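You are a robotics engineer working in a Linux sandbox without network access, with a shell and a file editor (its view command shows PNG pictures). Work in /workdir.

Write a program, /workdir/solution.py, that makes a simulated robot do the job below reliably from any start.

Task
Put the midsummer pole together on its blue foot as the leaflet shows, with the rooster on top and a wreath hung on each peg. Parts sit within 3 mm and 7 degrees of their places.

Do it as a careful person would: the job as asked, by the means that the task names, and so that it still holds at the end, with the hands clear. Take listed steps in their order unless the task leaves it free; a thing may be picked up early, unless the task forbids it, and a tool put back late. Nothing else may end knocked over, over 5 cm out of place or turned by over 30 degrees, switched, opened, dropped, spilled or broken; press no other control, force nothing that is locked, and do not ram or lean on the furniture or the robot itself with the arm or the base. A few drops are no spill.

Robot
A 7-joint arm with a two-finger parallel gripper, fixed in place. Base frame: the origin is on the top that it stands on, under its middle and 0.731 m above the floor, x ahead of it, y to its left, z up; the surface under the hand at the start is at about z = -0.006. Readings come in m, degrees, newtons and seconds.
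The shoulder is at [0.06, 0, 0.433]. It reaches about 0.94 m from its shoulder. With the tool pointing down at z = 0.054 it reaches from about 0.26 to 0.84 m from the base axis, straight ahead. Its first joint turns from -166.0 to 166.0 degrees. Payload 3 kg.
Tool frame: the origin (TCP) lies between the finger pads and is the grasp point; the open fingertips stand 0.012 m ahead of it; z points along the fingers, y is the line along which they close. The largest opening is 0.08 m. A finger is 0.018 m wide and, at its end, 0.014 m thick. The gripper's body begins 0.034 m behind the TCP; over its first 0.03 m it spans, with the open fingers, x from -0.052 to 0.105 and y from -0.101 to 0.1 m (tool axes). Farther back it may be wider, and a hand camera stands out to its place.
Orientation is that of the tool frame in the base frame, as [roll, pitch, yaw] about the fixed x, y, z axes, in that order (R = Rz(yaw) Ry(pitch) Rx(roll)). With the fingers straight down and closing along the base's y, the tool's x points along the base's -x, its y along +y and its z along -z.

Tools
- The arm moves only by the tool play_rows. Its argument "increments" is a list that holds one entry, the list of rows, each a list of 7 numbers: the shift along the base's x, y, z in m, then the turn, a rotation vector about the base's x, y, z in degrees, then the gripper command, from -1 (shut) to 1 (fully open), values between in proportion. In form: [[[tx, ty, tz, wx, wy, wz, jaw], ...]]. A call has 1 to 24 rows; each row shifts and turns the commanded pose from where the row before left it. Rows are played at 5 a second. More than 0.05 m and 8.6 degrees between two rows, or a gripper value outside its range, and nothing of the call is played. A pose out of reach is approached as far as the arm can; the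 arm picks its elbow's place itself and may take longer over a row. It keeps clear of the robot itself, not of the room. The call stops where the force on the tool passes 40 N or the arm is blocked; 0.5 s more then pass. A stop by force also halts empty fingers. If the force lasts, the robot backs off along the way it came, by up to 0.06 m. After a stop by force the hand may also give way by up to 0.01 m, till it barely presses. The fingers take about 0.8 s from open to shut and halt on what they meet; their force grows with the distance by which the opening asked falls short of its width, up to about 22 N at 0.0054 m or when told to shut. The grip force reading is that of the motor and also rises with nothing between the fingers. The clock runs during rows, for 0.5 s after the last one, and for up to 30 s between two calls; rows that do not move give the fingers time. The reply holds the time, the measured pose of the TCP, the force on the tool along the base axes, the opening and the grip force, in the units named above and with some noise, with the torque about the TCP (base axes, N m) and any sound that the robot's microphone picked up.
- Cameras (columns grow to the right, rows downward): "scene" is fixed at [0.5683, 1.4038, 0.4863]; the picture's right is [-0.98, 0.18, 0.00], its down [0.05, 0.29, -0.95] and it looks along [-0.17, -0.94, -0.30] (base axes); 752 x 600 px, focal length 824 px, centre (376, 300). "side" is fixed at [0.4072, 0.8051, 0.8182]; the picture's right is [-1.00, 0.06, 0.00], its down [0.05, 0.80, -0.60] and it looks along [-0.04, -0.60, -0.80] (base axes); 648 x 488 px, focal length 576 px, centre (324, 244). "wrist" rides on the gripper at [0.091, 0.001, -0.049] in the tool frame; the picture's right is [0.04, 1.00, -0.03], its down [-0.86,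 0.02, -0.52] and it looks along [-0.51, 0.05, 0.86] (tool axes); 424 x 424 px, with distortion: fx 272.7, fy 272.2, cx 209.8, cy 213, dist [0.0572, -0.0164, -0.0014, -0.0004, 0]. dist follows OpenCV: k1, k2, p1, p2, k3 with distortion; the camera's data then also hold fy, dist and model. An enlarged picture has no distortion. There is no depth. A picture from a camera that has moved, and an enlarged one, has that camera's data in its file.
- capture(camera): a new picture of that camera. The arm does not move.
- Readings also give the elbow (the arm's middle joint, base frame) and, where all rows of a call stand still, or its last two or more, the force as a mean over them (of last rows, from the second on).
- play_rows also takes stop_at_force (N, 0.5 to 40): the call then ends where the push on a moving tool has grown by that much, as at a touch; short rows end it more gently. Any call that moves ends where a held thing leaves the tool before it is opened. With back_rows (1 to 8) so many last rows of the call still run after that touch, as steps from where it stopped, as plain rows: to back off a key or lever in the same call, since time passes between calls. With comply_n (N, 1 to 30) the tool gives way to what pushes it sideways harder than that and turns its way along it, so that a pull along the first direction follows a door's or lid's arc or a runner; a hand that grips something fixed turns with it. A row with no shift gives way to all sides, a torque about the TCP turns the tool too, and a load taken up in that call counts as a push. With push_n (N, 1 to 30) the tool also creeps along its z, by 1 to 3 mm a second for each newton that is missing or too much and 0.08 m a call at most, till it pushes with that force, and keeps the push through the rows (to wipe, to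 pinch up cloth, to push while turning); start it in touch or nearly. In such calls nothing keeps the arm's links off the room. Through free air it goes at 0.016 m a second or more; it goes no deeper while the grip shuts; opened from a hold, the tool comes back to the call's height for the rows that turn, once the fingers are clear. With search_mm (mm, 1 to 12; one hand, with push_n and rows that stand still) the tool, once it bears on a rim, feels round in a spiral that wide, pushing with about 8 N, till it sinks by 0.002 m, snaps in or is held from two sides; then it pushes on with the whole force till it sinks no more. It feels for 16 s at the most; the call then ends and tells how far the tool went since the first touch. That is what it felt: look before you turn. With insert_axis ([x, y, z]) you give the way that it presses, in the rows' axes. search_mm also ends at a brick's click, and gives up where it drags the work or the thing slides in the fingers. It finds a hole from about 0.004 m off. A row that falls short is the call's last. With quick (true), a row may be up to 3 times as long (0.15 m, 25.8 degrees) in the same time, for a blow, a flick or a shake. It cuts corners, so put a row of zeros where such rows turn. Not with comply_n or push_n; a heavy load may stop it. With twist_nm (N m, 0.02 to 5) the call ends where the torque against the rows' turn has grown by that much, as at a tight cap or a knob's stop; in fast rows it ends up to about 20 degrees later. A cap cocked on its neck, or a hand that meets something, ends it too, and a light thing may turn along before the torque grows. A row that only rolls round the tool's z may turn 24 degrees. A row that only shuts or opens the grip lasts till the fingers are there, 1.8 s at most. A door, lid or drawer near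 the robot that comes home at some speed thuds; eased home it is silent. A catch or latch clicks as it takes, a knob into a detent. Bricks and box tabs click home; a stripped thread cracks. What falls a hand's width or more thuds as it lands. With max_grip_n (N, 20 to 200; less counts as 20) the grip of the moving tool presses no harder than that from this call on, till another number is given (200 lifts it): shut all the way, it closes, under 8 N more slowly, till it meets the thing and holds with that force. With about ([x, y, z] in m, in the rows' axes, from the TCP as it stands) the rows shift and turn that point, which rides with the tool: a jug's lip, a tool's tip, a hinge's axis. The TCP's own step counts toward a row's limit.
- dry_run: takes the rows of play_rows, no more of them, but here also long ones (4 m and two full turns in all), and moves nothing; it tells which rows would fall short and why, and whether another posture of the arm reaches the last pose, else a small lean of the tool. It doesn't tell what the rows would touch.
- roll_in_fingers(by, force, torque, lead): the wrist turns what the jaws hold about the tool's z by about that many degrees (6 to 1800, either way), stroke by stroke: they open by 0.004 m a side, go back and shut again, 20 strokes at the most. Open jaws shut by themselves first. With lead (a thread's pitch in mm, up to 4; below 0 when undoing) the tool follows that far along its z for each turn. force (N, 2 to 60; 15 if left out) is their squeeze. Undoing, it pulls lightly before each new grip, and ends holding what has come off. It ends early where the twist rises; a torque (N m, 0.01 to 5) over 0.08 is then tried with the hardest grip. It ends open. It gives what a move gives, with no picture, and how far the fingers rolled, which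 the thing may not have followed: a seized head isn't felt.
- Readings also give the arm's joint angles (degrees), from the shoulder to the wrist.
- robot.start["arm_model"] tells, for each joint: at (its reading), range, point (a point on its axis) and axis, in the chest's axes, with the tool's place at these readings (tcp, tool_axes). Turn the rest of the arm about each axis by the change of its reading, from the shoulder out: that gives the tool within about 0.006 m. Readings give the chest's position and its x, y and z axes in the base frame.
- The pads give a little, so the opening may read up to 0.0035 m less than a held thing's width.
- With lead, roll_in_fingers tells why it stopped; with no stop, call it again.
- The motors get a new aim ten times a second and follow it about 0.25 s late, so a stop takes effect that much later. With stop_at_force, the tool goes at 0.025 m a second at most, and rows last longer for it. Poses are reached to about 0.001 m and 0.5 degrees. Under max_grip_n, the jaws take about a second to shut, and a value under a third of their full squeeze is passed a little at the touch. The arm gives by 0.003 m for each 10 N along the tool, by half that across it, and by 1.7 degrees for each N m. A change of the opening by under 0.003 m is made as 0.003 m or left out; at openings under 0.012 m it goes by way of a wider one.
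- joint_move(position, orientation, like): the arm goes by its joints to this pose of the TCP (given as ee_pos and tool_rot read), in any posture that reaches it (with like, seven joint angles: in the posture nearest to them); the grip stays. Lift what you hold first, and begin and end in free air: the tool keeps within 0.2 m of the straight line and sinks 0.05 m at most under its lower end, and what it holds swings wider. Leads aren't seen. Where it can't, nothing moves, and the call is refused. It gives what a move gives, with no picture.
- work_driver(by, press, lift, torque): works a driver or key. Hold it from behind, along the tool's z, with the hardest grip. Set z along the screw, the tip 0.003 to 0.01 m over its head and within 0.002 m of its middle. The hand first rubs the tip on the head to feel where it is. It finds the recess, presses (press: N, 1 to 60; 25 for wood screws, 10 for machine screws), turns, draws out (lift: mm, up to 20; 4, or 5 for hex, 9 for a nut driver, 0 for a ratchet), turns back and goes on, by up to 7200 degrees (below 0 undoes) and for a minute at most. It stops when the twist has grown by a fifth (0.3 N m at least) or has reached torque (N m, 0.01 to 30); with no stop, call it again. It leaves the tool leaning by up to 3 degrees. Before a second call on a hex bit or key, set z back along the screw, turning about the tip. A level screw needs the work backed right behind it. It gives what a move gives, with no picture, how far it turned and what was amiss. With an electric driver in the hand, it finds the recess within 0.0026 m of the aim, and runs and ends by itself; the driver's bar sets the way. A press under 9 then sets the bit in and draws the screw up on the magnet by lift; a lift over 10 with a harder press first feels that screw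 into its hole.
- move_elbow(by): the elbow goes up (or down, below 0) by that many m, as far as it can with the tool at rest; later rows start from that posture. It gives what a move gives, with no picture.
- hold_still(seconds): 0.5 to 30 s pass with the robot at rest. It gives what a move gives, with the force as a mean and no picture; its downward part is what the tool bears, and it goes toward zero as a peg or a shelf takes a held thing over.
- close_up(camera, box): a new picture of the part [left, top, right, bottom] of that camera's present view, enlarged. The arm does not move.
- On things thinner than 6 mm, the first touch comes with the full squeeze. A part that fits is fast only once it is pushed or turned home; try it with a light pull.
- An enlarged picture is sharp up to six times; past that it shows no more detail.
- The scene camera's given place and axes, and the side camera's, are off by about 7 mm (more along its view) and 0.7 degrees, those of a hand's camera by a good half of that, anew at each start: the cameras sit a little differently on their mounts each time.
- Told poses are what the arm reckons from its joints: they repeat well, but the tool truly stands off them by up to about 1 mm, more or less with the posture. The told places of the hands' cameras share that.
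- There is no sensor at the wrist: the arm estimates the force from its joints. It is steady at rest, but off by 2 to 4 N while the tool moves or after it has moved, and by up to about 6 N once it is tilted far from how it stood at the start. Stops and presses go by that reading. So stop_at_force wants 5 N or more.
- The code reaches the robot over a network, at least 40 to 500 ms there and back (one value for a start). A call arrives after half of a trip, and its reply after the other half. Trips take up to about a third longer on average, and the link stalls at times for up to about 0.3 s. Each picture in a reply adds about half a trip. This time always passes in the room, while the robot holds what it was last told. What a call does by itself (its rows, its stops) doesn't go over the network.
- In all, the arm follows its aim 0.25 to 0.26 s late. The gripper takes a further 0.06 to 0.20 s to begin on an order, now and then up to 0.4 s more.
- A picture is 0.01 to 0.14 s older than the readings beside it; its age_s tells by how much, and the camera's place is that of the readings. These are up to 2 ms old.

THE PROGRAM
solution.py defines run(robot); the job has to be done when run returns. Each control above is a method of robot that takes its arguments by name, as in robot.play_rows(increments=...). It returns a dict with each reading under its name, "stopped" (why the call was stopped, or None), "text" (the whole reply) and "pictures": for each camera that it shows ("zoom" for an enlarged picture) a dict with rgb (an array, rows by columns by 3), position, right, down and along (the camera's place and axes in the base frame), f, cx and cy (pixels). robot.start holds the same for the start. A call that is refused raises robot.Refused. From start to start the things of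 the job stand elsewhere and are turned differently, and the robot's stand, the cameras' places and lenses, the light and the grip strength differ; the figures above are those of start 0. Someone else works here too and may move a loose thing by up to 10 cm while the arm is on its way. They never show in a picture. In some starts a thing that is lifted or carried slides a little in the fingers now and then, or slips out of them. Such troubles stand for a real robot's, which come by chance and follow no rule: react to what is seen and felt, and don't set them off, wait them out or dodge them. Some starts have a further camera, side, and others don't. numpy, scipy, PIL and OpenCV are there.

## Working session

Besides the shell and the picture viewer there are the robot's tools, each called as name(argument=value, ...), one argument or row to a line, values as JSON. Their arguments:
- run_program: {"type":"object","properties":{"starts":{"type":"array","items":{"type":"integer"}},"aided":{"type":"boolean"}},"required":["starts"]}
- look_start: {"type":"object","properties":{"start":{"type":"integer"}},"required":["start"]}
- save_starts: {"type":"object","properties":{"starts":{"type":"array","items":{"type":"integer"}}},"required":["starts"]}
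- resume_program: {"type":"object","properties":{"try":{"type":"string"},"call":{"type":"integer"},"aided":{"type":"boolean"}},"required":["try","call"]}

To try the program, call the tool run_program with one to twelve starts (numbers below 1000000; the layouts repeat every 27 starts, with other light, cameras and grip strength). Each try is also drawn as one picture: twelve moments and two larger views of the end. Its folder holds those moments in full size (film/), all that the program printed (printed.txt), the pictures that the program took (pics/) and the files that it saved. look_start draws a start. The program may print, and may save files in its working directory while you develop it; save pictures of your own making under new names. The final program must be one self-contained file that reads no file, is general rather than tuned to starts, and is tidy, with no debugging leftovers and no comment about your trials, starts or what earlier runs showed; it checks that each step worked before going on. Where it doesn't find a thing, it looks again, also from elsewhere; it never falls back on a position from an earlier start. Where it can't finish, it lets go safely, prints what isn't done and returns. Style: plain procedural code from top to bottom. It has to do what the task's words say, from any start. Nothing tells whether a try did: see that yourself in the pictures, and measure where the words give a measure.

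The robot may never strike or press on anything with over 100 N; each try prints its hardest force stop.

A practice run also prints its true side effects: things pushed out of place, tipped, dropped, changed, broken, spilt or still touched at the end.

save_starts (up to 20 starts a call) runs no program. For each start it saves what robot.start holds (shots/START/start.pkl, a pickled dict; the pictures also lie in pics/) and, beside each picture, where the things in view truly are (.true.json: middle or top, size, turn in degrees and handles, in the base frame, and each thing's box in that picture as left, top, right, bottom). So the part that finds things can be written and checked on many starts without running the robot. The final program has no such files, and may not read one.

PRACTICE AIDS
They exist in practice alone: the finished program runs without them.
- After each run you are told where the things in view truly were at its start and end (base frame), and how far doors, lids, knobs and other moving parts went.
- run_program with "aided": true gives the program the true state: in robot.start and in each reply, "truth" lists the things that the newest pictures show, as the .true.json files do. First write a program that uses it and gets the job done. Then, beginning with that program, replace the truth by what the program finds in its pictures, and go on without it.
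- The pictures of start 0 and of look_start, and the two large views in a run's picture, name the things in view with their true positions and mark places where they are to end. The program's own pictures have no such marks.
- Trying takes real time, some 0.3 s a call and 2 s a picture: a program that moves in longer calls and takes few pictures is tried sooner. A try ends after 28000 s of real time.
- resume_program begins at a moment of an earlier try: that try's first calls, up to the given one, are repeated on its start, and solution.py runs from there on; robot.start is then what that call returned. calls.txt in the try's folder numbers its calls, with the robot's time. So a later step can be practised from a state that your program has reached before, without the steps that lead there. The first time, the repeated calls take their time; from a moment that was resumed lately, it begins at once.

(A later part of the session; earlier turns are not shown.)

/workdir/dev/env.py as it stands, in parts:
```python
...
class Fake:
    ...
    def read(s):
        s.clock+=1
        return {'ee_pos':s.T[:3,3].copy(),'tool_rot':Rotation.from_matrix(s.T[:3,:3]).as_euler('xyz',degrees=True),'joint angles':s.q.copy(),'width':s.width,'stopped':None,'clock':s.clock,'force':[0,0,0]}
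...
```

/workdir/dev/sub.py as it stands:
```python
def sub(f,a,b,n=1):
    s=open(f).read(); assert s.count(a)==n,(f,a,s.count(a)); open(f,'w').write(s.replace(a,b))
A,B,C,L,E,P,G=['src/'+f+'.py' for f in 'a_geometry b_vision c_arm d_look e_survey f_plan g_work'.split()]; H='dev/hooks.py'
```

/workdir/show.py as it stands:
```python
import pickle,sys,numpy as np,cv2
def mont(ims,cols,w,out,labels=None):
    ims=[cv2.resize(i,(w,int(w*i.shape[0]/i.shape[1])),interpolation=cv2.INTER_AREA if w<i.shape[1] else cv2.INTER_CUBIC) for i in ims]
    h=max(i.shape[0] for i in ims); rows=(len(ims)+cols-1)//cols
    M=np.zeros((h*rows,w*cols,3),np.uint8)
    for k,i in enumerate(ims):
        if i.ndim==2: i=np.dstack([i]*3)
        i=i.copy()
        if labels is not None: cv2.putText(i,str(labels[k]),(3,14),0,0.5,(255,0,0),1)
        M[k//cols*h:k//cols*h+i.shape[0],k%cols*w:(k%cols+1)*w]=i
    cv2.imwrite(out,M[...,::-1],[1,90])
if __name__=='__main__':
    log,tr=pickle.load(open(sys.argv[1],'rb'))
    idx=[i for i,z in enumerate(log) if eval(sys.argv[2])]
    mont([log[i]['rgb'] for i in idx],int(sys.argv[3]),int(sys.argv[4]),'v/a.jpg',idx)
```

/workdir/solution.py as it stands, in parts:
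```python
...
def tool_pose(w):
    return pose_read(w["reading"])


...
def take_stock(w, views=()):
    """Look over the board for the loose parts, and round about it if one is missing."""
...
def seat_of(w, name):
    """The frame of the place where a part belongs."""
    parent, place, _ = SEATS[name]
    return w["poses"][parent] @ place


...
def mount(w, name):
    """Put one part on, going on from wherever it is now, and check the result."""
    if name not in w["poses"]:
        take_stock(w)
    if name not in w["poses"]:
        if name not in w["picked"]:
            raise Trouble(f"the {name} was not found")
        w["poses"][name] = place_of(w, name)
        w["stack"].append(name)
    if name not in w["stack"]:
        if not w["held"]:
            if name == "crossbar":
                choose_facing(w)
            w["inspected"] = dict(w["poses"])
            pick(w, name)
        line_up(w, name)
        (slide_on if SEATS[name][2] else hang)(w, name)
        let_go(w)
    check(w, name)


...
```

View /workdir/v/a.jpg

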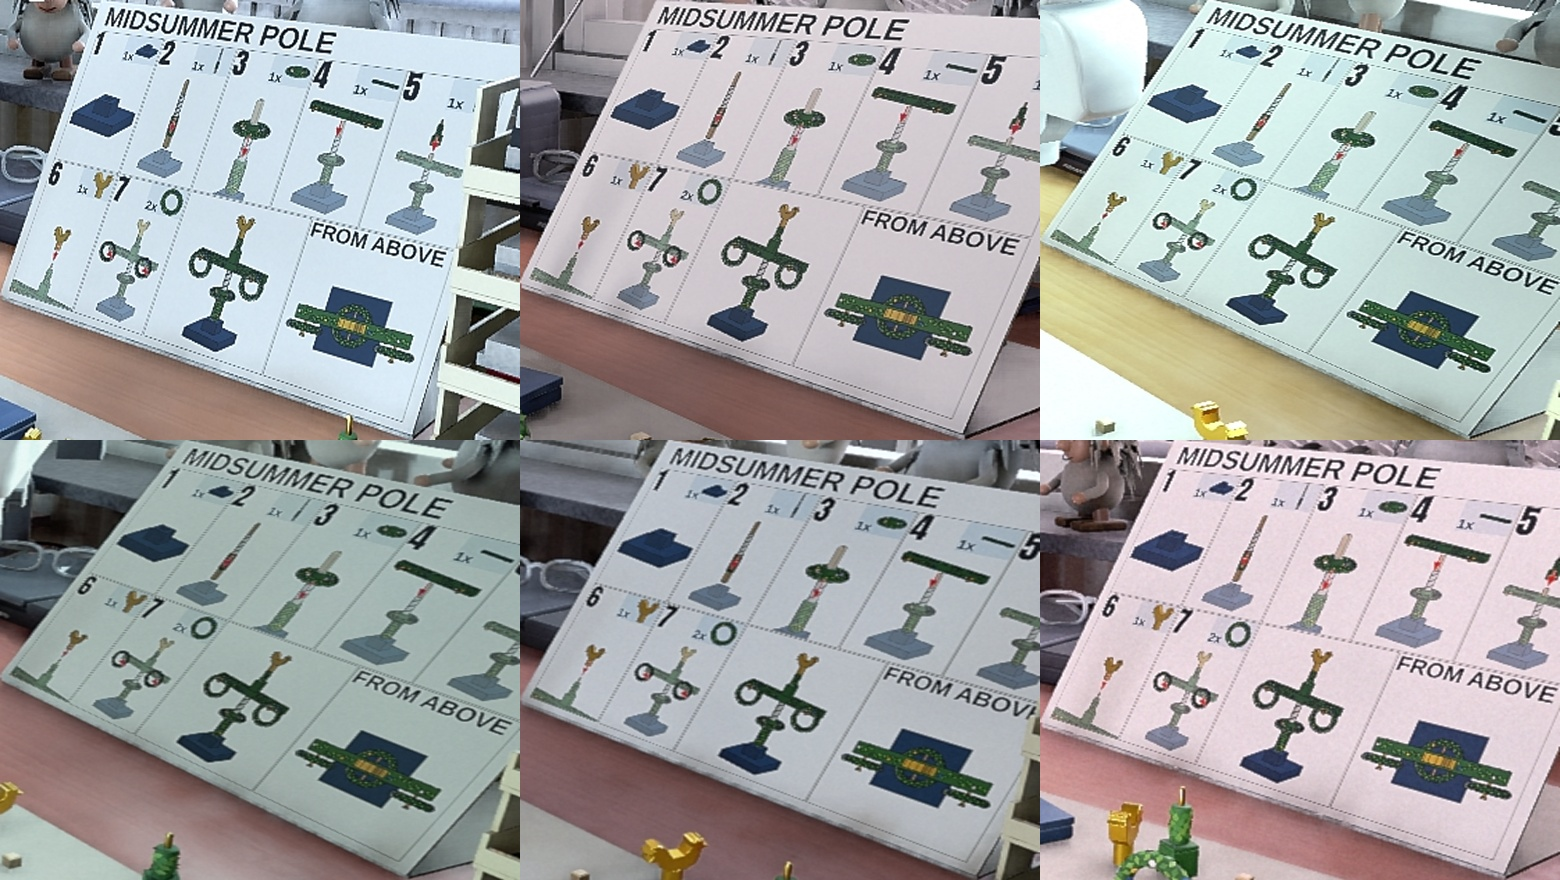

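```bash
cd /workdir && cat > dev/t13.py <<'EOF'
exec(open('dev/sub.py').read())
sub(G,'''    if name not in w["poses"]:
        take_stock(w)
    if name not in w["poses"]:
''','''    over_seat = name in w["picked"] and np.linalg.norm((tool_pose(w) @ w["grip"] - seat_of(w, name))[:2, 3]) < 0.01
    if name not in w["poses"] and not over_seat:
        take_stock(w)
    if name not in w["poses"]:  # it may have slipped onto its seat
''')
EOF
python3 - < dev/t13.py; cat src/*.py dev/hooks.py > solution.py
```

```text
(no output)
```

run_program(
  starts=[2720,2721,2722,2723,2724,2725,2726,2727,2728,2729],
)

```text
start 2720: the program ran to its end; ended at 763 s after 524 calls; force stops 0; side effects: none; picture: runs/033_start2720/film.png
truly, at the start (base frame, m): pole foot middle [0.48, -0.174, 0.022], turned -112.0 degrees; leafy pole middle [0.373, -0.025, 0.083], turned -135.0 degrees; spoked garland middle [0.266, 0.062, 0.009], turned 73.0 degrees; leafy crossbar middle [0.272, -0.056, 0.009], turned 107.0 degrees; pole spire middle [0.447, -0.051, 0.033], turned -42.0 degrees; gilt rooster middle [0.639, -0.288, 0.023], turned -99.0 degrees; flower wreath middle [0.528, -0.273, 0.028], turned -41.0 degrees; flower wreath middle [0.594, -0.351, 0.028], turned 140.0 degrees; disc player play key middle [0.505, 0.303, 0.036], slid to -0.0 (shut 0.0, open 0.002); midsummer pole leaflet middle [0.664, 0.069, 0.128], turned -37.0 degrees; folded glasses middle [0.442, 0.416, 0.057], turned -8.0 degrees; disc player middle [0.478, 0.397, 0.015], turned -36.0 degrees; disc player lid middle [0.444, 0.419, 0.031], turned to -0.0 degrees (shut 0.0, open 75.0); pocket diary middle [0.248, 0.315, 0.004], turned -20.0 degrees; mobile phone middle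 [0.688, 0.29, 0.0], turned 54.0 degrees; radio aerial tip middle [0.492, 0.549, 0.41], slid to 0.0 (shut 0.0, open 0.17)
truly, at the end (base frame, m): pole foot middle [0.481, -0.174, 0.022], turned -112.0 degrees; leafy pole middle [0.481, -0.174, 0.095], turned 158.0 degrees; spoked garland middle [0.481, -0.174, 0.096], turned 68.0 degrees; leafy crossbar middle [0.476, -0.185, 0.151], turned -22.0 degrees; pole spire middle [0.48, -0.175, 0.19], turned 68.0 degrees; gilt rooster middle [0.48, -0.174, 0.23], turned -22.0 degrees; flower wreath middle [0.415, -0.166, 0.136], turned -24.0 degrees; flower wreath middle [0.533, -0.216, 0.136], turned 157.0 degrees; midsummer pole board middle [0.444, -0.158, 0.009], turned -40.0 degrees
truly, parts that move: disc player play key slides from 0 (shut) to 2 (open) mm: -0 at the start, -0 to -0 on the way, -0 at the end; disc player lid turns from 0 (shut) to 75 (open) degrees: -0 at the start, -0 to -0 on the way, -0 at the end; radio aerial tip slides from 0 (shut) to 170 (open) mm: 0 at the start, 0 to 0 on the way, 0 at the end
Trying again: the first wreath did not sit well.
The midsummer pole is put together.

start 2721: the program ran to its end; ended at 706 s after 505 calls; force stops 0; side effects: none; picture: runs/033_start2721/film.png
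truly, at the start (base frame, m): pole foot middle [0.441, -0.295, 0.024], turned 130.0 degrees; leafy pole middle [0.349, -0.105, 0.086], turned -142.0 degrees; spoked garland middle [0.352, 0.004, 0.009], turned -163.0 degrees; leafy crossbar middle [0.25, -0.144, 0.012], turned 139.0 degrees; pole spire middle [0.697, -0.403, 0.03], turned 78.0 degrees; gilt rooster middle [0.498, -0.38, 0.025], turned 148.0 degrees; flower wreath middle [0.46, -0.414, 0.031], turned 128.0 degrees; flower wreath middle [0.506, -0.513, 0.031], turned 115.0 degrees; midsummer pole board middle [0.407, -0.267, 0.011], turned -52.0 degrees; midsummer pole leaflet middle [0.717, -0.102, 0.131], turned -49.0 degrees
truly, at the end (base frame, m): pole foot middle [0.441, -0.295, 0.024], turned 130.0 degrees; leafy pole middle [0.442, -0.295, 0.098], turned -50.0 degrees; spoked garland middle [0.442, -0.295, 0.098], turned -50.0 degrees; leafy crossbar middle [0.451, -0.288, 0.154], turned 130.0 degrees; pole spire middle [0.443, -0.294, 0.193], turned -140.0 degrees; gilt rooster middle [0.444, -0.294, 0.232], turned 129.0 degrees; flower wreath middle [0.498, -0.332, 0.138], turned -54.0 degrees; flower wreath middle [0.417, -0.233, 0.139], turned 129.0 degrees; midsummer pole board middle [0.407, -0.267, 0.011], turned -52.0 degrees
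truly, parts that move: disc player lid turns from 0 (shut) to 75 (open) degrees: -0 at the start, -0 to -0 on the way, -0 at the end; radio tuning dial turns from 0 (shut) to 280 (open) degrees: 35 at the start, 35 to 35 on the way, 35 at the end
The midsummer pole is put together.

start 2722: the program ran to its end; ended at 752 s after 505 calls; force stops 0; side effects: none; picture: runs/033_start2722/film.png
truly, at the start (base frame, m): pole foot middle [0.106, -0.455, 0.016], turned -137.0 degrees; leafy pole middle [0.177, -0.332, 0.078], turned 91.0 degrees; spoked garland middle [0.169, -0.219, 0.003], turned 38.0 degrees; leafy crossbar middle [0.041, -0.274, 0.004], turned -76.0 degrees; pole spire middle [0.139, -0.748, 0.028], turned -103.0 degrees; gilt rooster middle [0.216, -0.663, 0.017], turned 148.0 degrees; flower wreath middle [0.065, -0.617, 0.022], turned 89.0 degrees; flower wreath middle [0.037, -0.724, 0.022], turned 86.0 degrees; midsummer pole board middle [0.119, -0.471, 0.003], turned -91.0 degrees
truly, at the end (base frame, m): pole foot middle [0.106, -0.455, 0.016], turned -137.0 degrees; leafy pole middle [0.105, -0.455, 0.09], turned -47.0 degrees; spoked garland middle [0.105, -0.455, 0.09], turned -137.0 degrees; leafy crossbar middle [0.097, -0.447, 0.146], turned -137.0 degrees; pole spire middle [0.105, -0.455, 0.185], turned -137.0 degrees; gilt rooster middle [0.105, -0.455, 0.224], turned -136.0 degrees; flower wreath middle [0.139, -0.399, 0.13], turned -137.0 degrees; flower wreath middle [0.044, -0.485, 0.13], turned -136.0 degrees; midsummer pole board middle [0.119, -0.471, 0.003], turned -91.0 degrees
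truly, parts that move: disc player play key slides from 0 (shut) to 2 (open) mm: -0 at the start, -0 to -0 on the way, -0 at the end; disc player lid turns from 0 (shut) to 75 (open) degrees: -0 at the start, -0 to -0 on the way, -0 at the end
The midsummer pole is put together.

start 2723: the program ran to its end; ended at 1037 s after 754 calls; force stops 0; side effects: none; picture: runs/033_start2723/film.png
truly, at the start (base frame, m): pole foot middle [0.378, -0.231, 0.023], turned -99.0 degrees; leafy pole middle [0.326, -0.099, 0.084], turned -48.0 degrees; spoked garland middle [0.294, 0.01, 0.01], turned 125.0 degrees; leafy crossbar middle [0.205, -0.131, 0.01], turned 152.0 degrees; pole spire middle [0.323, -0.151, 0.034], turned -93.0 degrees; gilt rooster middle [0.506, -0.355, 0.024], turned -171.0 degrees; flower wreath middle [0.461, -0.378, 0.029], turned 131.0 degrees; flower wreath middle [0.488, -0.472, 0.029], turned 148.0 degrees
truly, at the end (base frame, m): pole foot middle [0.378, -0.231, 0.023], turned -99.0 degrees; leafy pole middle [0.378, -0.231, 0.096], turned -99.0 degrees; spoked garland middle [0.378, -0.231, 0.096], turned 81.0 degrees; leafy crossbar middle [0.389, -0.233, 0.152], turned 80.0 degrees; pole spire middle [0.378, -0.231, 0.191], turned 170.0 degrees; gilt rooster middle [0.378, -0.231, 0.23], turned 81.0 degrees; flower wreath middle [0.407, -0.171, 0.137], turned 81.0 degrees; flower wreath middle [0.388, -0.298, 0.137], turned 80.0 degrees; midsummer pole board middle [0.38, -0.24, 0.01], turned -48.0 degrees
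truly, parts that move: disc player play key slides from 0 (shut) to 2 (open) mm: -0 at the start, -0 to -0 on the way, -0 at the end; disc player lid turns from 0 (shut) to 75 (open) degrees: -0 at the start, -0 to -0 on the way, -0 at the end
     SOUND 404.6 thud
Trying again: the spire slipped out of the fingers.
Trying again: the rooster did not sit well.
Trying again: the rooster did not go on.
Trying again: the pole was not straight.
The midsummer pole is put together.

start 2724: the program ran to its end; ended at 2207 s after 1508 calls; force stops 0; side effects: none; picture: runs/033_start2724/film.png
truly, at the start (base frame, m): pole foot middle [0.39, -0.277, 0.026], turned 106.0 degrees; leafy pole middle [0.315, -0.121, 0.087], turned -54.0 degrees; spoked garland middle [0.246, -0.038, 0.013], turned 5.0 degrees; leafy crossbar middle [0.188, -0.159, 0.013], turned 128.0 degrees; pole spire middle [0.476, -0.338, 0.037], turned -176.0 degrees; gilt rooster middle [0.545, -0.463, 0.027], turned 138.0 degrees; flower wreath middle [0.439, -0.397, 0.032], turned 146.0 degrees; flower wreath middle [0.468, -0.491, 0.032], turned 128.0 degrees; midsummer pole board middle [0.364, -0.264, 0.013], turned -50.0 degrees
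truly, at the end (base frame, m): pole foot middle [0.39, -0.277, 0.026], turned 106.0 degrees; leafy pole middle [0.4, -0.268, 0.066], turned -86.0 degrees; spoked garland middle [0.398, -0.269, 0.068], turned -12.0 degrees; leafy crossbar middle [0.188, -0.159, 0.013], turned 128.0 degrees; pole spire middle [0.476, -0.338, 0.037], turned -176.0 degrees; gilt rooster middle [0.545, -0.463, 0.027], turned 138.0 degrees; flower wreath middle [0.439, -0.397, 0.032], turned 146.0 degrees; flower wreath middle [0.468, -0.491, 0.032], turned 128.0 degrees; midsummer pole board middle [0.364, -0.264, 0.013], turned -50.0 degrees
truly, parts that move: disc player lid turns from 0 (shut) to 75 (open) degrees: -0 at the start, -0 to -0 on the way, -0 at the end; disc player play key slides from 0 (shut) to 2 (open) mm: -0 at the start, -0 to -0 on the way, -0 at the end
Trying again: the garland slipped out of the fingers.
     SOUND 300.7 thud
Trying again: the garland is not on its seat.
Trying again: the pole is not on its seat.
Trying again: the pole is not on its seat.
Trying again: the pole is not on its seat.
Trying again: the pole is not on its seat.
Trying again: the pole is not where it was seen.
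Trying again: the pole is not on its seat.
Trying again: the pole is not on its seat.
Trying again: the pole is not on its seat.
Trying again: the pole is not on its seat.
Trying again: the pole is not on its seat.
Trying again: the pole is not on its seat.
Trying again: the pole is not on its seat.
Trying again: the pole is not on its seat.
Trying again: the pole is not on its seat.
Trying again: the pole is not on its seat.
Trying again: the pole is not on its seat.
Trying again: the pole is not on its seat.
Trying again: the pole is not on its seat.
Not done: the pole is not in its place, the garland is not in its place, the crossbar is not in its place, the spire is not in its place, the rooster is not in its place, the first wreath is not in its place, the second wreath is not in its place.

start 2725: the program ran to its end; ended at 1032 s after 612 calls; force stops 0; side effects: none; picture: runs/033_start2725/film.png
truly, at the start (base frame, m): pole foot middle [0.387, -0.186, 0.025], turned -156.0 degrees; leafy pole middle [0.325, -0.111, 0.086], turned -144.0 degrees; spoked garland middle [0.267, 0.02, 0.012], turned -170.0 degrees; leafy crossbar middle [0.2, -0.132, 0.012], turned 142.0 degrees; pole spire middle [0.497, -0.267, 0.036], turned -162.0 degrees; gilt rooster middle [0.468, -0.248, 0.026], turned -119.0 degrees; flower wreath middle [0.464, -0.349, 0.031], turned 129.0 degrees; flower wreath middle [0.509, -0.447, 0.031], turned 134.0 degrees; midsummer pole board middle [0.386, -0.221, 0.012], turned -46.0 degrees; midsummer pole leaflet middle [0.656, -0.05, 0.131], turned -55.0 degrees
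truly, at the end (base frame, m): pole foot middle [0.387, -0.186, 0.025], turned -156.0 degrees; leafy pole middle [0.387, -0.186, 0.098], turned 24.0 degrees; spoked garland middle [0.387, -0.187, 0.099], turned -156.0 degrees; leafy crossbar middle [0.397, -0.181, 0.154], turned 114.0 degrees; pole spire middle [0.387, -0.186, 0.193], turned 114.0 degrees; gilt rooster middle [0.387, -0.186, 0.233], turned 115.0 degrees; flower wreath middle [0.433, -0.236, 0.139], turned 109.0 degrees; flower wreath middle [0.378, -0.119, 0.139], turned 115.0 degrees; midsummer pole board middle [0.386, -0.221, 0.012], turned -46.0 degrees; midsummer pole leaflet middle [0.656, -0.05, 0.131], turned -55.0 degrees
truly, parts that move: disc player play key slides from 0 (shut) to 2 (open) mm: -0 at the start, -0 to -0 on the way, -0 at the end; disc player lid turns from 0 (shut) to 75 (open) degrees: -0 at the start, -0 to -0 on the way, -0 at the end
Trying again: the first wreath did not sit well.
Trying again: the first wreath did not sit well.
The midsummer pole is put together.

start 2726: the program ran to its end; ended at 716 s after 494 calls; force stops 0; side effects: none; picture: runs/033_start2726/film.png
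truly, at the start (base frame, m): pole foot middle [0.364, -0.193, 0.017], turned 53.0 degrees; leafy pole middle [0.336, -0.025, 0.078], turned -43.0 degrees; spoked garland middle [0.263, 0.078, 0.004], turned 105.0 degrees; leafy crossbar middle [0.227, -0.061, 0.004], turned 133.0 degrees; pole spire middle [0.624, -0.329, 0.028], turned -92.0 degrees; gilt rooster middle [0.45, -0.116, 0.018], turned 156.0 degrees; flower wreath middle [0.472, -0.299, 0.023], turned -43.0 degrees; flower wreath middle [0.539, -0.363, 0.023], turned 137.0 degrees; disc player play key middle [0.496, 0.3, 0.031], slid to -0.0 (shut 0.0, open 0.002); midsummer pole leaflet middle [0.669, 0.046, 0.124], turned -39.0 degrees; folded glasses middle [0.44, 0.417, 0.053], turned -12.0 degrees; disc player middle [0.475, 0.397, 0.01], turned -40.0 degrees; mobile phone middle [0.675, 0.276, -0.005], turned 59.0 degrees; disc player lid middle [0.442, 0.42, 0.026], turned to -0.0 degrees (shut 0.0, open 75.0); tall troll figure middle [0.685, 0.495, 0.219], turned -25.0 degrees; shaggy troll figure middle [0.827, 0.363, 0.221], turned -18.0 degrees
truly, at the end (base frame, m): pole foot middle [0.364, -0.193, 0.017], turned 53.0 degrees; leafy pole middle [0.365, -0.193, 0.09], turned 143.0 degrees; spoked garland middle [0.365, -0.194, 0.091], turned -127.0 degrees; leafy crossbar middle [0.374, -0.201, 0.146], turned 53.0 degrees; pole spire middle [0.365, -0.194, 0.185], turned 54.0 degrees; gilt rooster middle [0.365, -0.195, 0.225], turned 54.0 degrees; flower wreath middle [0.341, -0.256, 0.131], turned -127.0 degrees; flower wreath middle [0.419, -0.154, 0.131], turned -126.0 degrees; midsummer pole board middle [0.399, -0.161, 0.004], turned -43.0 degrees
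truly, parts that move: disc player play key slides from 0 (shut) to 2 (open) mm: -0 at the start, -0 to -0 on the way, -0 at the end; disc player lid turns from 0 (shut) to 75 (open) degrees: -0 at the start, -0 to -0 on the way, -0 at the end; radio aerial tip slides from 0 (shut) to 170 (open) mm: 0 at the start, 0 to 0 on the way, 0 at the end
The midsummer pole is put together.

start 2727: the program ran to its end; ended at 830 s after 520 calls; force stops 0; side effects: none; picture: runs/033_start2727/film.png
truly, at the start (base frame, m): pole foot middle [0.182, -0.408, 0.025], turned -72.0 degrees; leafy pole middle [0.183, -0.272, 0.086], turned -69.0 degrees; spoked garland middle [0.202, -0.137, 0.012], turned -102.0 degrees; leafy crossbar middle [0.094, -0.248, 0.012], turned 111.0 degrees; pole spire middle [0.236, -0.663, 0.036], turned 5.0 degrees; gilt rooster middle [0.217, -0.572, 0.026], turned 62.0 degrees; flower wreath middle [0.17, -0.569, 0.031], turned 91.0 degrees; flower wreath middle [0.16, -0.664, 0.031], turned 99.0 degrees; midsummer pole board middle [0.173, -0.42, 0.012], turned -81.0 degrees; midsummer pole leaflet middle [0.51, -0.447, 0.132], turned -77.0 degrees
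truly, at the end (base frame, m): pole foot middle [0.182, -0.408, 0.025], turned -72.0 degrees; leafy pole middle [0.182, -0.409, 0.098], turned -162.0 degrees; spoked garland middle [0.182, -0.409, 0.099], turned -71.0 degrees; leafy crossbar middle [0.171, -0.412, 0.154], turned -72.0 degrees; pole spire middle [0.181, -0.409, 0.193], turned 19.0 degrees; gilt rooster middle [0.181, -0.408, 0.233], turned -71.0 degrees; flower wreath middle [0.183, -0.475, 0.139], turned 106.0 degrees; flower wreath middle [0.145, -0.353, 0.138], turned 106.0 degrees; midsummer pole board middle [0.173, -0.42, 0.012], turned -81.0 degrees
truly, parts that move: disc player play key slides from 0 (shut) to 2 (open) mm: -0 at the start, -0 to -0 on the way, -0 at the end; disc player lid turns from 0 (shut) to 75 (open) degrees: -0 at the start, -0 to -0 on the way, -0 at the end
The midsummer pole is put together.

start 2728: the program ran to its end; ended at 748 s after 536 calls; force stops 0; side effects: none; picture: runs/033_start2728/film.png
truly, at the start (base frame, m): pole foot middle [0.422, -0.24, 0.02], turned -78.0 degrees; leafy pole middle [0.363, -0.134, 0.081], turned -118.0 degrees; spoked garland middle [0.293, 0.014, 0.007], turned -62.0 degrees; leafy crossbar middle [0.226, -0.171, 0.007], turned 137.0 degrees; pole spire middle [0.538, -0.378, 0.031], turned 150.0 degrees; gilt rooster middle [0.645, -0.376, 0.021], turned -76.0 degrees; flower wreath middle [0.455, -0.411, 0.026], turned 126.0 degrees; flower wreath middle [0.517, -0.481, 0.026], turned 124.0 degrees; midsummer pole board middle [0.406, -0.253, 0.007], turned -48.0 degrees
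truly, at the end (base frame, m): pole foot middle [0.422, -0.24, 0.02], turned -78.0 degrees; leafy pole middle [0.422, -0.24, 0.093], turned -168.0 degrees; spoked garland middle [0.422, -0.24, 0.094], turned 11.0 degrees; leafy crossbar middle [0.411, -0.242, 0.149], turned -78.0 degrees; pole spire middle [0.422, -0.24, 0.188], turned 12.0 degrees; gilt rooster middle [0.422, -0.239, 0.228], turned -78.0 degrees; flower wreath middle [0.417, -0.306, 0.134], turned -77.0 degrees; flower wreath middle [0.392, -0.181, 0.134], turned 102.0 degrees; midsummer pole board middle [0.406, -0.253, 0.007], turned -48.0 degrees
truly, parts that move: disc player play key slides from 0 (shut) to 2 (open) mm: -0 at the start, -0 to -0 on the way, -0 at the end; disc player lid turns from 0 (shut) to 75 (open) degrees: -0 at the start, -0 to -0 on the way, -0 at the end; radio tuning dial turns from 0 (shut) to 280 (open) degrees: 35 at the start, 35 to 35 on the way, 35 at the end
Trying again: the crossbar has been moved.
The midsummer pole is put together.

start 2729: the program ran to its end; ended at 1395 s after 970 calls; force stops 0; side effects: none; picture: runs/033_start2729/film.png
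truly, at the start (base frame, m): pole foot middle [0.459, 0.092, 0.016], turned -172.0 degrees; leafy pole middle [0.33, 0.176, 0.078], turned 82.0 degrees; spoked garland middle [0.556, 0.15, 0.003], turned -146.0 degrees; leafy crossbar middle [0.281, 0.045, 0.004], turned -178.0 degrees; pole spire middle [0.709, 0.138, 0.028], turned 106.0 degrees; gilt rooster middle [0.629, 0.199, 0.017], turned -10.0 degrees; flower wreath middle [0.606, 0.031, 0.023], turned 161.0 degrees; flower wreath middle [0.703, 0.032, 0.023], turned 171.0 degrees
truly, at the end (base frame, m): pole foot middle [0.459, 0.092, 0.016], turned -172.0 degrees; leafy pole middle [0.459, 0.092, 0.09], turned -172.0 degrees; spoked garland middle [0.46, 0.092, 0.09], turned -82.0 degrees; leafy crossbar middle [0.471, 0.093, 0.146], turned 98.0 degrees; pole spire middle [0.46, 0.092, 0.185], turned -174.0 degrees; gilt rooster middle [0.629, 0.199, 0.017], turned -9.0 degrees; flower wreath middle [0.606, 0.031, 0.023], turned 161.0 degrees; flower wreath middle [0.703, 0.032, 0.023], turned 171.0 degrees; midsummer pole board middle [0.468, 0.115, 0.003], turned -2.0 degrees
Trying again: the hand met something on its way to the garland.
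Trying again: the rooster is not where it was seen.
Trying again: the rooster is not where it was seen.
Trying again: the rooster is not where it was seen.
Trying again: the rooster is not where it was seen.
Trying again: the rooster is not where it was seen.
Trying again: the rooster is not where it was seen.
Trying again: the rooster is not where it was seen.
Trying again: the rooster is not where it was seen.
Trying again: the rooster is not where it was seen.
Trying again: the rooster is not where it was seen.
Trying again: the rooster is not where it was seen.
Trying again: the rooster is not where it was seen.
Trying again: the rooster is not where it was seen.
Trying again: the rooster is not where it was seen.
Trying again: the rooster is not where it was seen.
Trying again: the rooster is not where it was seen.
Trying again: the rooster is not where it was seen.
Trying again: the rooster is not where it was seen.
Trying again: the rooster is not where it was seen.
Not done: the rooster is not in its place, the first wreath is not in its place, the second wreath is not in its place.
```

```bash
cd /workdir && wc -l src/*.py && cat dev/lg.sh dev/sub.py dev/env.py dev/hooks.py && ls runs | tail -12
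```

```text
  199 src/a_geometry.py
  139 src/b_vision.py
  279 src/c_arm.py
  196 src/d_look.py
  220 src/e_survey.py
  264 src/f_plan.py
  616 src/g_work.py
 1913 total
# usage: lg.sh run pattern [n]
sed -n "/$2/,\$p" runs/$1/out.txt | sed 's/ st\[[^]]*\]//; s/ga\[.*ro\[[^]]*\][^ ]*//; s/foo\[.*roo\[[^]]*\]//; s/cpu [0-9]*//; s/Trying again/T/; s/  */ /g' | cut -c1-150 | head -${3:-40}
def sub(f,a,b,n=1):
    s=open(f).read(); assert s.count(a)==n,(f,a,s.count(a)); open(f,'w').write(s.replace(a,b))
A,B,C,L,E,P,G=['src/'+f+'.py' for f in 'a_geometry b_vision c_arm d_look e_survey f_plan g_work'.split()]; H='dev/hooks.py'
import glob
for f in sorted(glob.glob('/workdir/src/*.py')): exec(compile(open(f).read(),f,'exec'))
import pickle,time,sys
from show import mont
np.set_printoptions(precision=2,suppress=True,linewidth=200)
def draw(view,kind,pose,im=None,k=2,col=(255,0,0)):
    s=outline(view,kind,pose,view.get('others',[]))
    if im is None: im=cv2.resize(view['rgb'],None,fx=k,fy=k,interpolation=cv2.INTER_CUBIC)
    for p in pixels(view,carry(pose,s[:,:3])): cv2.circle(im,tuple((((p+0.5)*k-0.5)*16).astype(int)),24,col,-1,cv2.LINE_AA,4)
    return im
import json,os
NAMES={'pole foot':'foot','leafy pole':'pole','spoked garland':'garland','leafy crossbar':'crossbar','pole spire':'spire','gilt rooster':'rooster','flower wreath':'wreath'}
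def truepose(t):
    k=NAMES[t['name']]; c=np.array(t['centre'])
    T=frame(c)@about('z',t['yaw'])
    if k=='wreath': return T@about('x',90)
    return T@at(*dict(foot=(0,0,-20),pole=(0,0,-81.5),garland=(0,0,-7),crossbar=(0,11,-7.5),spire=(0,0,-31.5),rooster=(0.7,0,-21))[k])
def trueposes(things):
    out={};ws=0
    for t in things:
        if t['name'] in NAMES:
            n=NAMES[t['name']]
            if n=='wreath': n=['first','second'][ws]+' wreath'; ws+=1
            out[n]=truepose(t)
    return out
def shot(s):
    st=pickle.load(open(f'shots/{s}/start.pkl','rb'))
    best={}
    for c in ('scene','side'):
        p=trueposes(json.load(open(f'shots/{s}/pics/000_{c}.true.json'))['things'])
        if len(p)>len(best): best=p
    return st,best
class Fake:
    class Refused(Exception): pass
    def __init__(s,st): s.start=st; s.T=pose_read(st); s.q=np.array(st['joint angles'],float); s.width=0.08; s.clock=0; s.n=0
    def read(s):
        s.clock+=1
        return {'ee_pos':s.T[:3,3].copy(),'tool_rot':Rotation.from_matrix(s.T[:3,:3]).as_euler('xyz',degrees=True),'joint angles':s.q.copy(),'width':s.width,'stopped':None,'clock':s.clock,'force':[0,0,0]}
    def joint_move(s,position,orientation,like):
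        s.T=pose_read({'ee_pos':position,'tool_rot':orientation}); s.q=np.array(like); s.n+=1; return s.read()
def fake_world(s,poses=None):
    st,tr=shot(s); r=Fake(st); tr=poses or tr
    w=dict(robot=r,reading=st,opening=0.08,held=None,grip=None,clutter=np.zeros((0,3)),poses=tr,ground=tr['foot'][2,3],mount=inverse(pose_read(st))@told_pose(st['pictures']['wrist']),fixes={c:np.eye(4) for c in st['pictures']})
    w.update({'leaflet':np.zeros((0,3)),'tray':np.zeros((0,3)),'touched':np.zeros((0,3)),'stack':['foot'],'failed grips':[],'fittings':np.zeros((0,3)),'chance':np.random.default_rng(0)})
    P=np.array([p[:2,3] for p in tr.values()]); m=P.mean(0); u=np.linalg.svd(P-m)[2][0]; q=(P-m)@u; w['strip']=(m+u*q.min(),m+u*q.max())
    return w
def put(w,T):
    r=w['robot']; r.T=T; r.q=posture(w,T); w['reading']=r.read()
def load(d):
    log,ev=pickle.load(open(glob.glob('runs/'+d+'/log.pkl')[0],'rb'))
    for v in log: v['rgb']=cv2.imdecode(v['rgb'],1)
    for e in ev:
        for k in ('leaflet','touched'): e[1].setdefault(k,np.zeros((0,3)))
        e[1].setdefault('decoys',[]); e[1].setdefault('tray',e[1].get('clutter'))
    return log,ev
def overlay(w,v):
    im=None
    for n in w['poses']:
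        P=v['tool']@w['grip'] if n==w['held'] else w['poses'][n]
        im=draw(with_others(w,v,n),kind_of(n),eye(w,v)@P,im,col=(255,0,0) if n in w.get('stack',w.get('mounted')) else (255,0,255))
    return im


import pickle,time
np.set_printoptions(precision=2,suppress=True,linewidth=200)
NAMES={'pole foot':'foot','leafy pole':'pole','spoked garland':'garland','leafy crossbar':'crossbar','pole spire':'spire','gilt rooster':'rooster','flower wreath':'wreath'}
def truepose(t):
    k=NAMES[t['name']]; c=np.array(t['centre'])
    T=frame(c)@about('z',t['yaw'])
    if k=='wreath': return T@about('x',90)
    return T@at(*dict(foot=(0,0,-20),pole=(0,0,-81.5),garland=(0,0,-7),crossbar=(0,11,-7.5),spire=(0,0,-31.5),rooster=(0.7,0,-21))[k])
def trueposes(things):
    out={};ws=0
    for t in things:
        if t['name'] in NAMES:
            n=NAMES[t['name']]
            if n=='wreath': n=['first','second'][ws]+' wreath'; ws+=1
            out[n]=truepose(t)
    return out
import traceback
D=dict(log=[],w=None,stack=[],truth={},events=[])
def world_copy(w): return {k:(dict(v) if isinstance(v,dict) else list(v) if isinstance(v,list) else v) for k,v in w.items() if k not in('robot','reading')}|{'reading':{k:w['reading'][k] for k in('ee_pos','tool_rot','width','clock','joint angles')}}
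def truth_now(w):
    if 'truth' not in w['robot'].start: return {}
    new=trueposes(w['robot'].capture(camera='scene')['truth'])
    if 'first wreath' in new and 'second wreath' not in new: del new['first wreath']
    D['truth'].update(new); return D['truth']
def err(w,n):
    if n not in w['poses']: return 'unknown'
    P=tool_pose(w)@w['grip'] if n==w['held'] else w['poses'][n]; k=kind_of(n)
    c=[T for m,T in D['truth'].items() if kind_of(m)==k]
    if not c: return str(middle_of(n,P)*1000)
    T=min(c,key=lambda T:apart(T,P)[0]); T=min((T@a for a in ALIKE[k]),key=lambda T:apart(T,P)[1])
    return '%s %s'%(((middle_of(n,P)-middle_of(n,T))*1000).round(1),turn_between(T,P).round(1))
def wrap(fn,after=None,before=None):
    f=globals()[fn]
    def g(w,*a,**k):
        D['w']=w; D['stack'].append(fn+(':'+a[0] if a and isinstance(a[0],str) else '')); t=time.process_time()
        b=before(w,*a) if before else None
        try: r=f(w,*a,**k)
        finally: D['stack'].pop()
        if after: after(w,r,b,time.process_time()-t,*a)
        return r
    globals()[fn]=g
def _tv(w,v,b,t,*a):
    v['id']=len(D['log'])
    D['log'].append({**v,'rgb':cv2.imencode('.jpg',v['rgb'],[1,97,cv2.IMWRITE_JPEG_SAMPLING_FACTOR,0x111111])[1],'tag':'/'.join(D['stack']),'wide':len(a)<2})
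wrap('take_view',_tv)
def event(fn):
    def b(w,*a):
        a=[[v['id'] for v in x] if isinstance(x,list) and x and isinstance(x[0],dict) else {c:v['id'] for c,v in x.items()} if isinstance(x,dict) else x for x in a]
        D['events'].append((fn,world_copy(w),a,dict(D['truth']))); return world_copy(w)
    return b
def clk(w): return '[%.0f]'%w['reading']['clock']
def _gb(w,r,b,t):
    truth_now(w); print(clk(w),'bearings',w['cameras'],'fix',w['fixes']['wrist'][:3,3]*1000,turn_between(np.eye(4),w['fixes']['wrist']),'foot',err(w,'foot'),'cpu %.0f'%t)
wrap('get_bearings',_gb)
wrap('calibrate',None,event('calibrate'))
def _rec(w,r,b,t,*a):
    truth_now(w); print(clk(w),'recognise',r,'cpu %.0f'%t,' '.join(n[:3]+err(w,n).split(']')[0]+']' for n in w['poses']))
wrap('recognise',_rec,event('recognise'))
def _loc(w,r,b,t,n,*a):
    truth_now(w); print(clk(w),'locate',n,err(w,n),D['sh'],'up %.2f low %.1f'%(w['poses'][n][2,2],1000*(skin_of(n,w['poses'][n])[:,2].min()-w['ground'])),'cpu %.0f'%t)
wrap('locate',_loc)
def _rf(w,r,b,t,*a): D['sh']=r[1]
wrap('refit',_rf,event('refit')); wrap('fit_loose',_rf,event('fit_loose'))
def _la(w,r,b,t,n,*a):
    if D['sh'].min()<0.55: print(clk(w),'  again',err(w,n),D['sh'])
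wrap('look_again',_la)
def desc(T): return 'h%d t%d'%((np.degrees(np.arctan2(T[0,1],-T[1,1]))-np.degrees(np.arctan2(T[1,3],T[0,3]-0.06)))%360, np.round(np.degrees(np.arctan2(T[2,0],-T[2,2]))))
def _pg(w,r,b,t,n,*a):
    if 'choose_facing' not in D['stack'] and 'plan_shift:'+n not in D['stack']: print(clk(w),'  plan %.1f'%r['cost'],*((desc(r['take']),desc(r['put']),(inverse(w['poses'][n])@r['take'])[:3,3]*1000) if 'take' in r else ()),'cpu %.0f'%t)
wrap('plan_grip',_pg); wrap('choose_facing',lambda w,r,b,t:print('facing cpu %.0f'%t))
wrap('plan_shift',lambda w,r,b,t,n:print(clk(w),'  shift %.1f'%r['cost'],desc(r['take']) if 'take' in r else '','cpu %.0f'%t))
wrap('plan_regrip',lambda w,r,b,t,n:print(clk(w),'  regrip',desc(w['poses'][n]@r[0]),r[0][:3,3]*1000,'cpu %.0f'%t))
DROP=[]
def _pk(w,r,b,t,n,*a):
    truth_now(w); print(clk(w),'  picked, width %.1f'%(1000*w['held width']),err(w,n))
    if n in DROP:
        DROP.remove(n); rng=np.random.default_rng(int(w['reading']['clock']*1000))
        to=w['poses']['foot'][:3,3]-tool_pose(w)[:3,3]; to[2]=0
        for _ in range(10):
            T=frame(to*rng.uniform(0,0.3)+np.r_[rng.normal(0,0.015,2),rng.uniform(0,0.06)])@tool_pose(w)@frame(turn=rng.normal(0,12,3))
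            if posture(w,T) is not None and room(w,T,posture(w,T),obstacles(w))>0.01: travel(w,T); break
        print('DROP',n); w['held']=None; set_opening(w,w['held width']+0.025); w['held']=n; set_opening(w,0); print('did not fall')
wrap('pick',_pk)
def r1(v): return str(np.round(v,1)+0).replace('  ',' ')
def _fs(w,r,b,t,*a): D['ss']=' st%s%s'%(r1(D['x'][:10]),r[1])
wrap('fit_stack',_fs); wrap('sight_stack',None,event('sight_stack'))
_fo=fit_outline
def fit_outline(*a):
    r=_fo(*a); D.setdefault('fo',[]).append(r[1]); D['x']=r[0]; return r
def _sg(w,r,b,t,n,views):
    g0,g1=b['grip'],w['grip']; print(clk(w),'  e%d'%(len(D['events'])-1),'grip',r1((g1[:3,3]-g0[:3,3])*1000),r1(turn_between(g0,g1)),len(D['fo']),max(D['fo'],key=np.mean),D.pop('ss',''),'at',r1((inverse(seat_of(w,n))@tool_pose(w)@g1)[:3,3]*1000))
wrap('sight_grip',_sg,lambda w,*a:(D.update(fo=[]),event('sight_grip')(w,*a))[1])
def _in(w,r,b,t,n,*a):
    tr=truth_now(w); print(clk(w),'  e%d'%(len(D['events'])-1),'inspect',n,'err',err(w,n),' '.join('%s%s'%(m[:2],sh)+('%.1f/%.0f'%misplacement(w,m) if m!='foot' else '') for m,sh in r.items()))
    if tr: print('      true:',' '.join('%s%s%d'%(m[:2],((inverse(frame(tr['foot'][:3,3]-w['poses']['foot'][:3,3])@w['poses']['foot'])@tr[m])[:3,3]*1000).round(0).astype(int),turn_between(w['poses']['foot']@RESTS[kind_of(m)][0][0],tr[m])[2]) for m in tr if m!='foot' and (kind_of(m)==kind_of(n) or n=='second wreath')))
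wrap('inspect',_in,event('inspect')); wrap('line_up')
def _note(w,r):
    for k in r:
        if 'sound' in k or 'heard' in k: print('     SOUND',r['clock'],r[k])
    if r['stopped']: print('     stop',r['clock'],r['stopped'][:18] if 'changed' in r['stopped'] else r['stopped'],r['force'],r1((inverse(seat_of(w,w['held']))@pose_read(r)@w['grip'])[:3,3]*1000) if w['held'] else '')
wrap('note',None,_note)
_run=run
def run(robot):
    if 'truth' in robot.start: D['truth']=trueposes(robot.start['truth'])
    import io,contextlib,sys
    out=io.StringIO()
    with contextlib.redirect_stdout(out):
        try: _run(robot)
        except Exception: traceback.print_exc(file=sys.stdout)
    open('out.txt','w').write(out.getvalue())
    print('\n'.join(l for l in out.getvalue().splitlines() if (l[0] not in '[ ' and not l.startswith('facing')) or 'SOUND' in l))
    pickle.dump((D['log'],D['events']),open('log.pkl','wb'))
032_start2718
032_start2719
033_start2720
033_start2721
033_start2722
033_start2723
033_start2724
033_start2725
033_start2726
033_start2727
033_start2728
033_start2729
```

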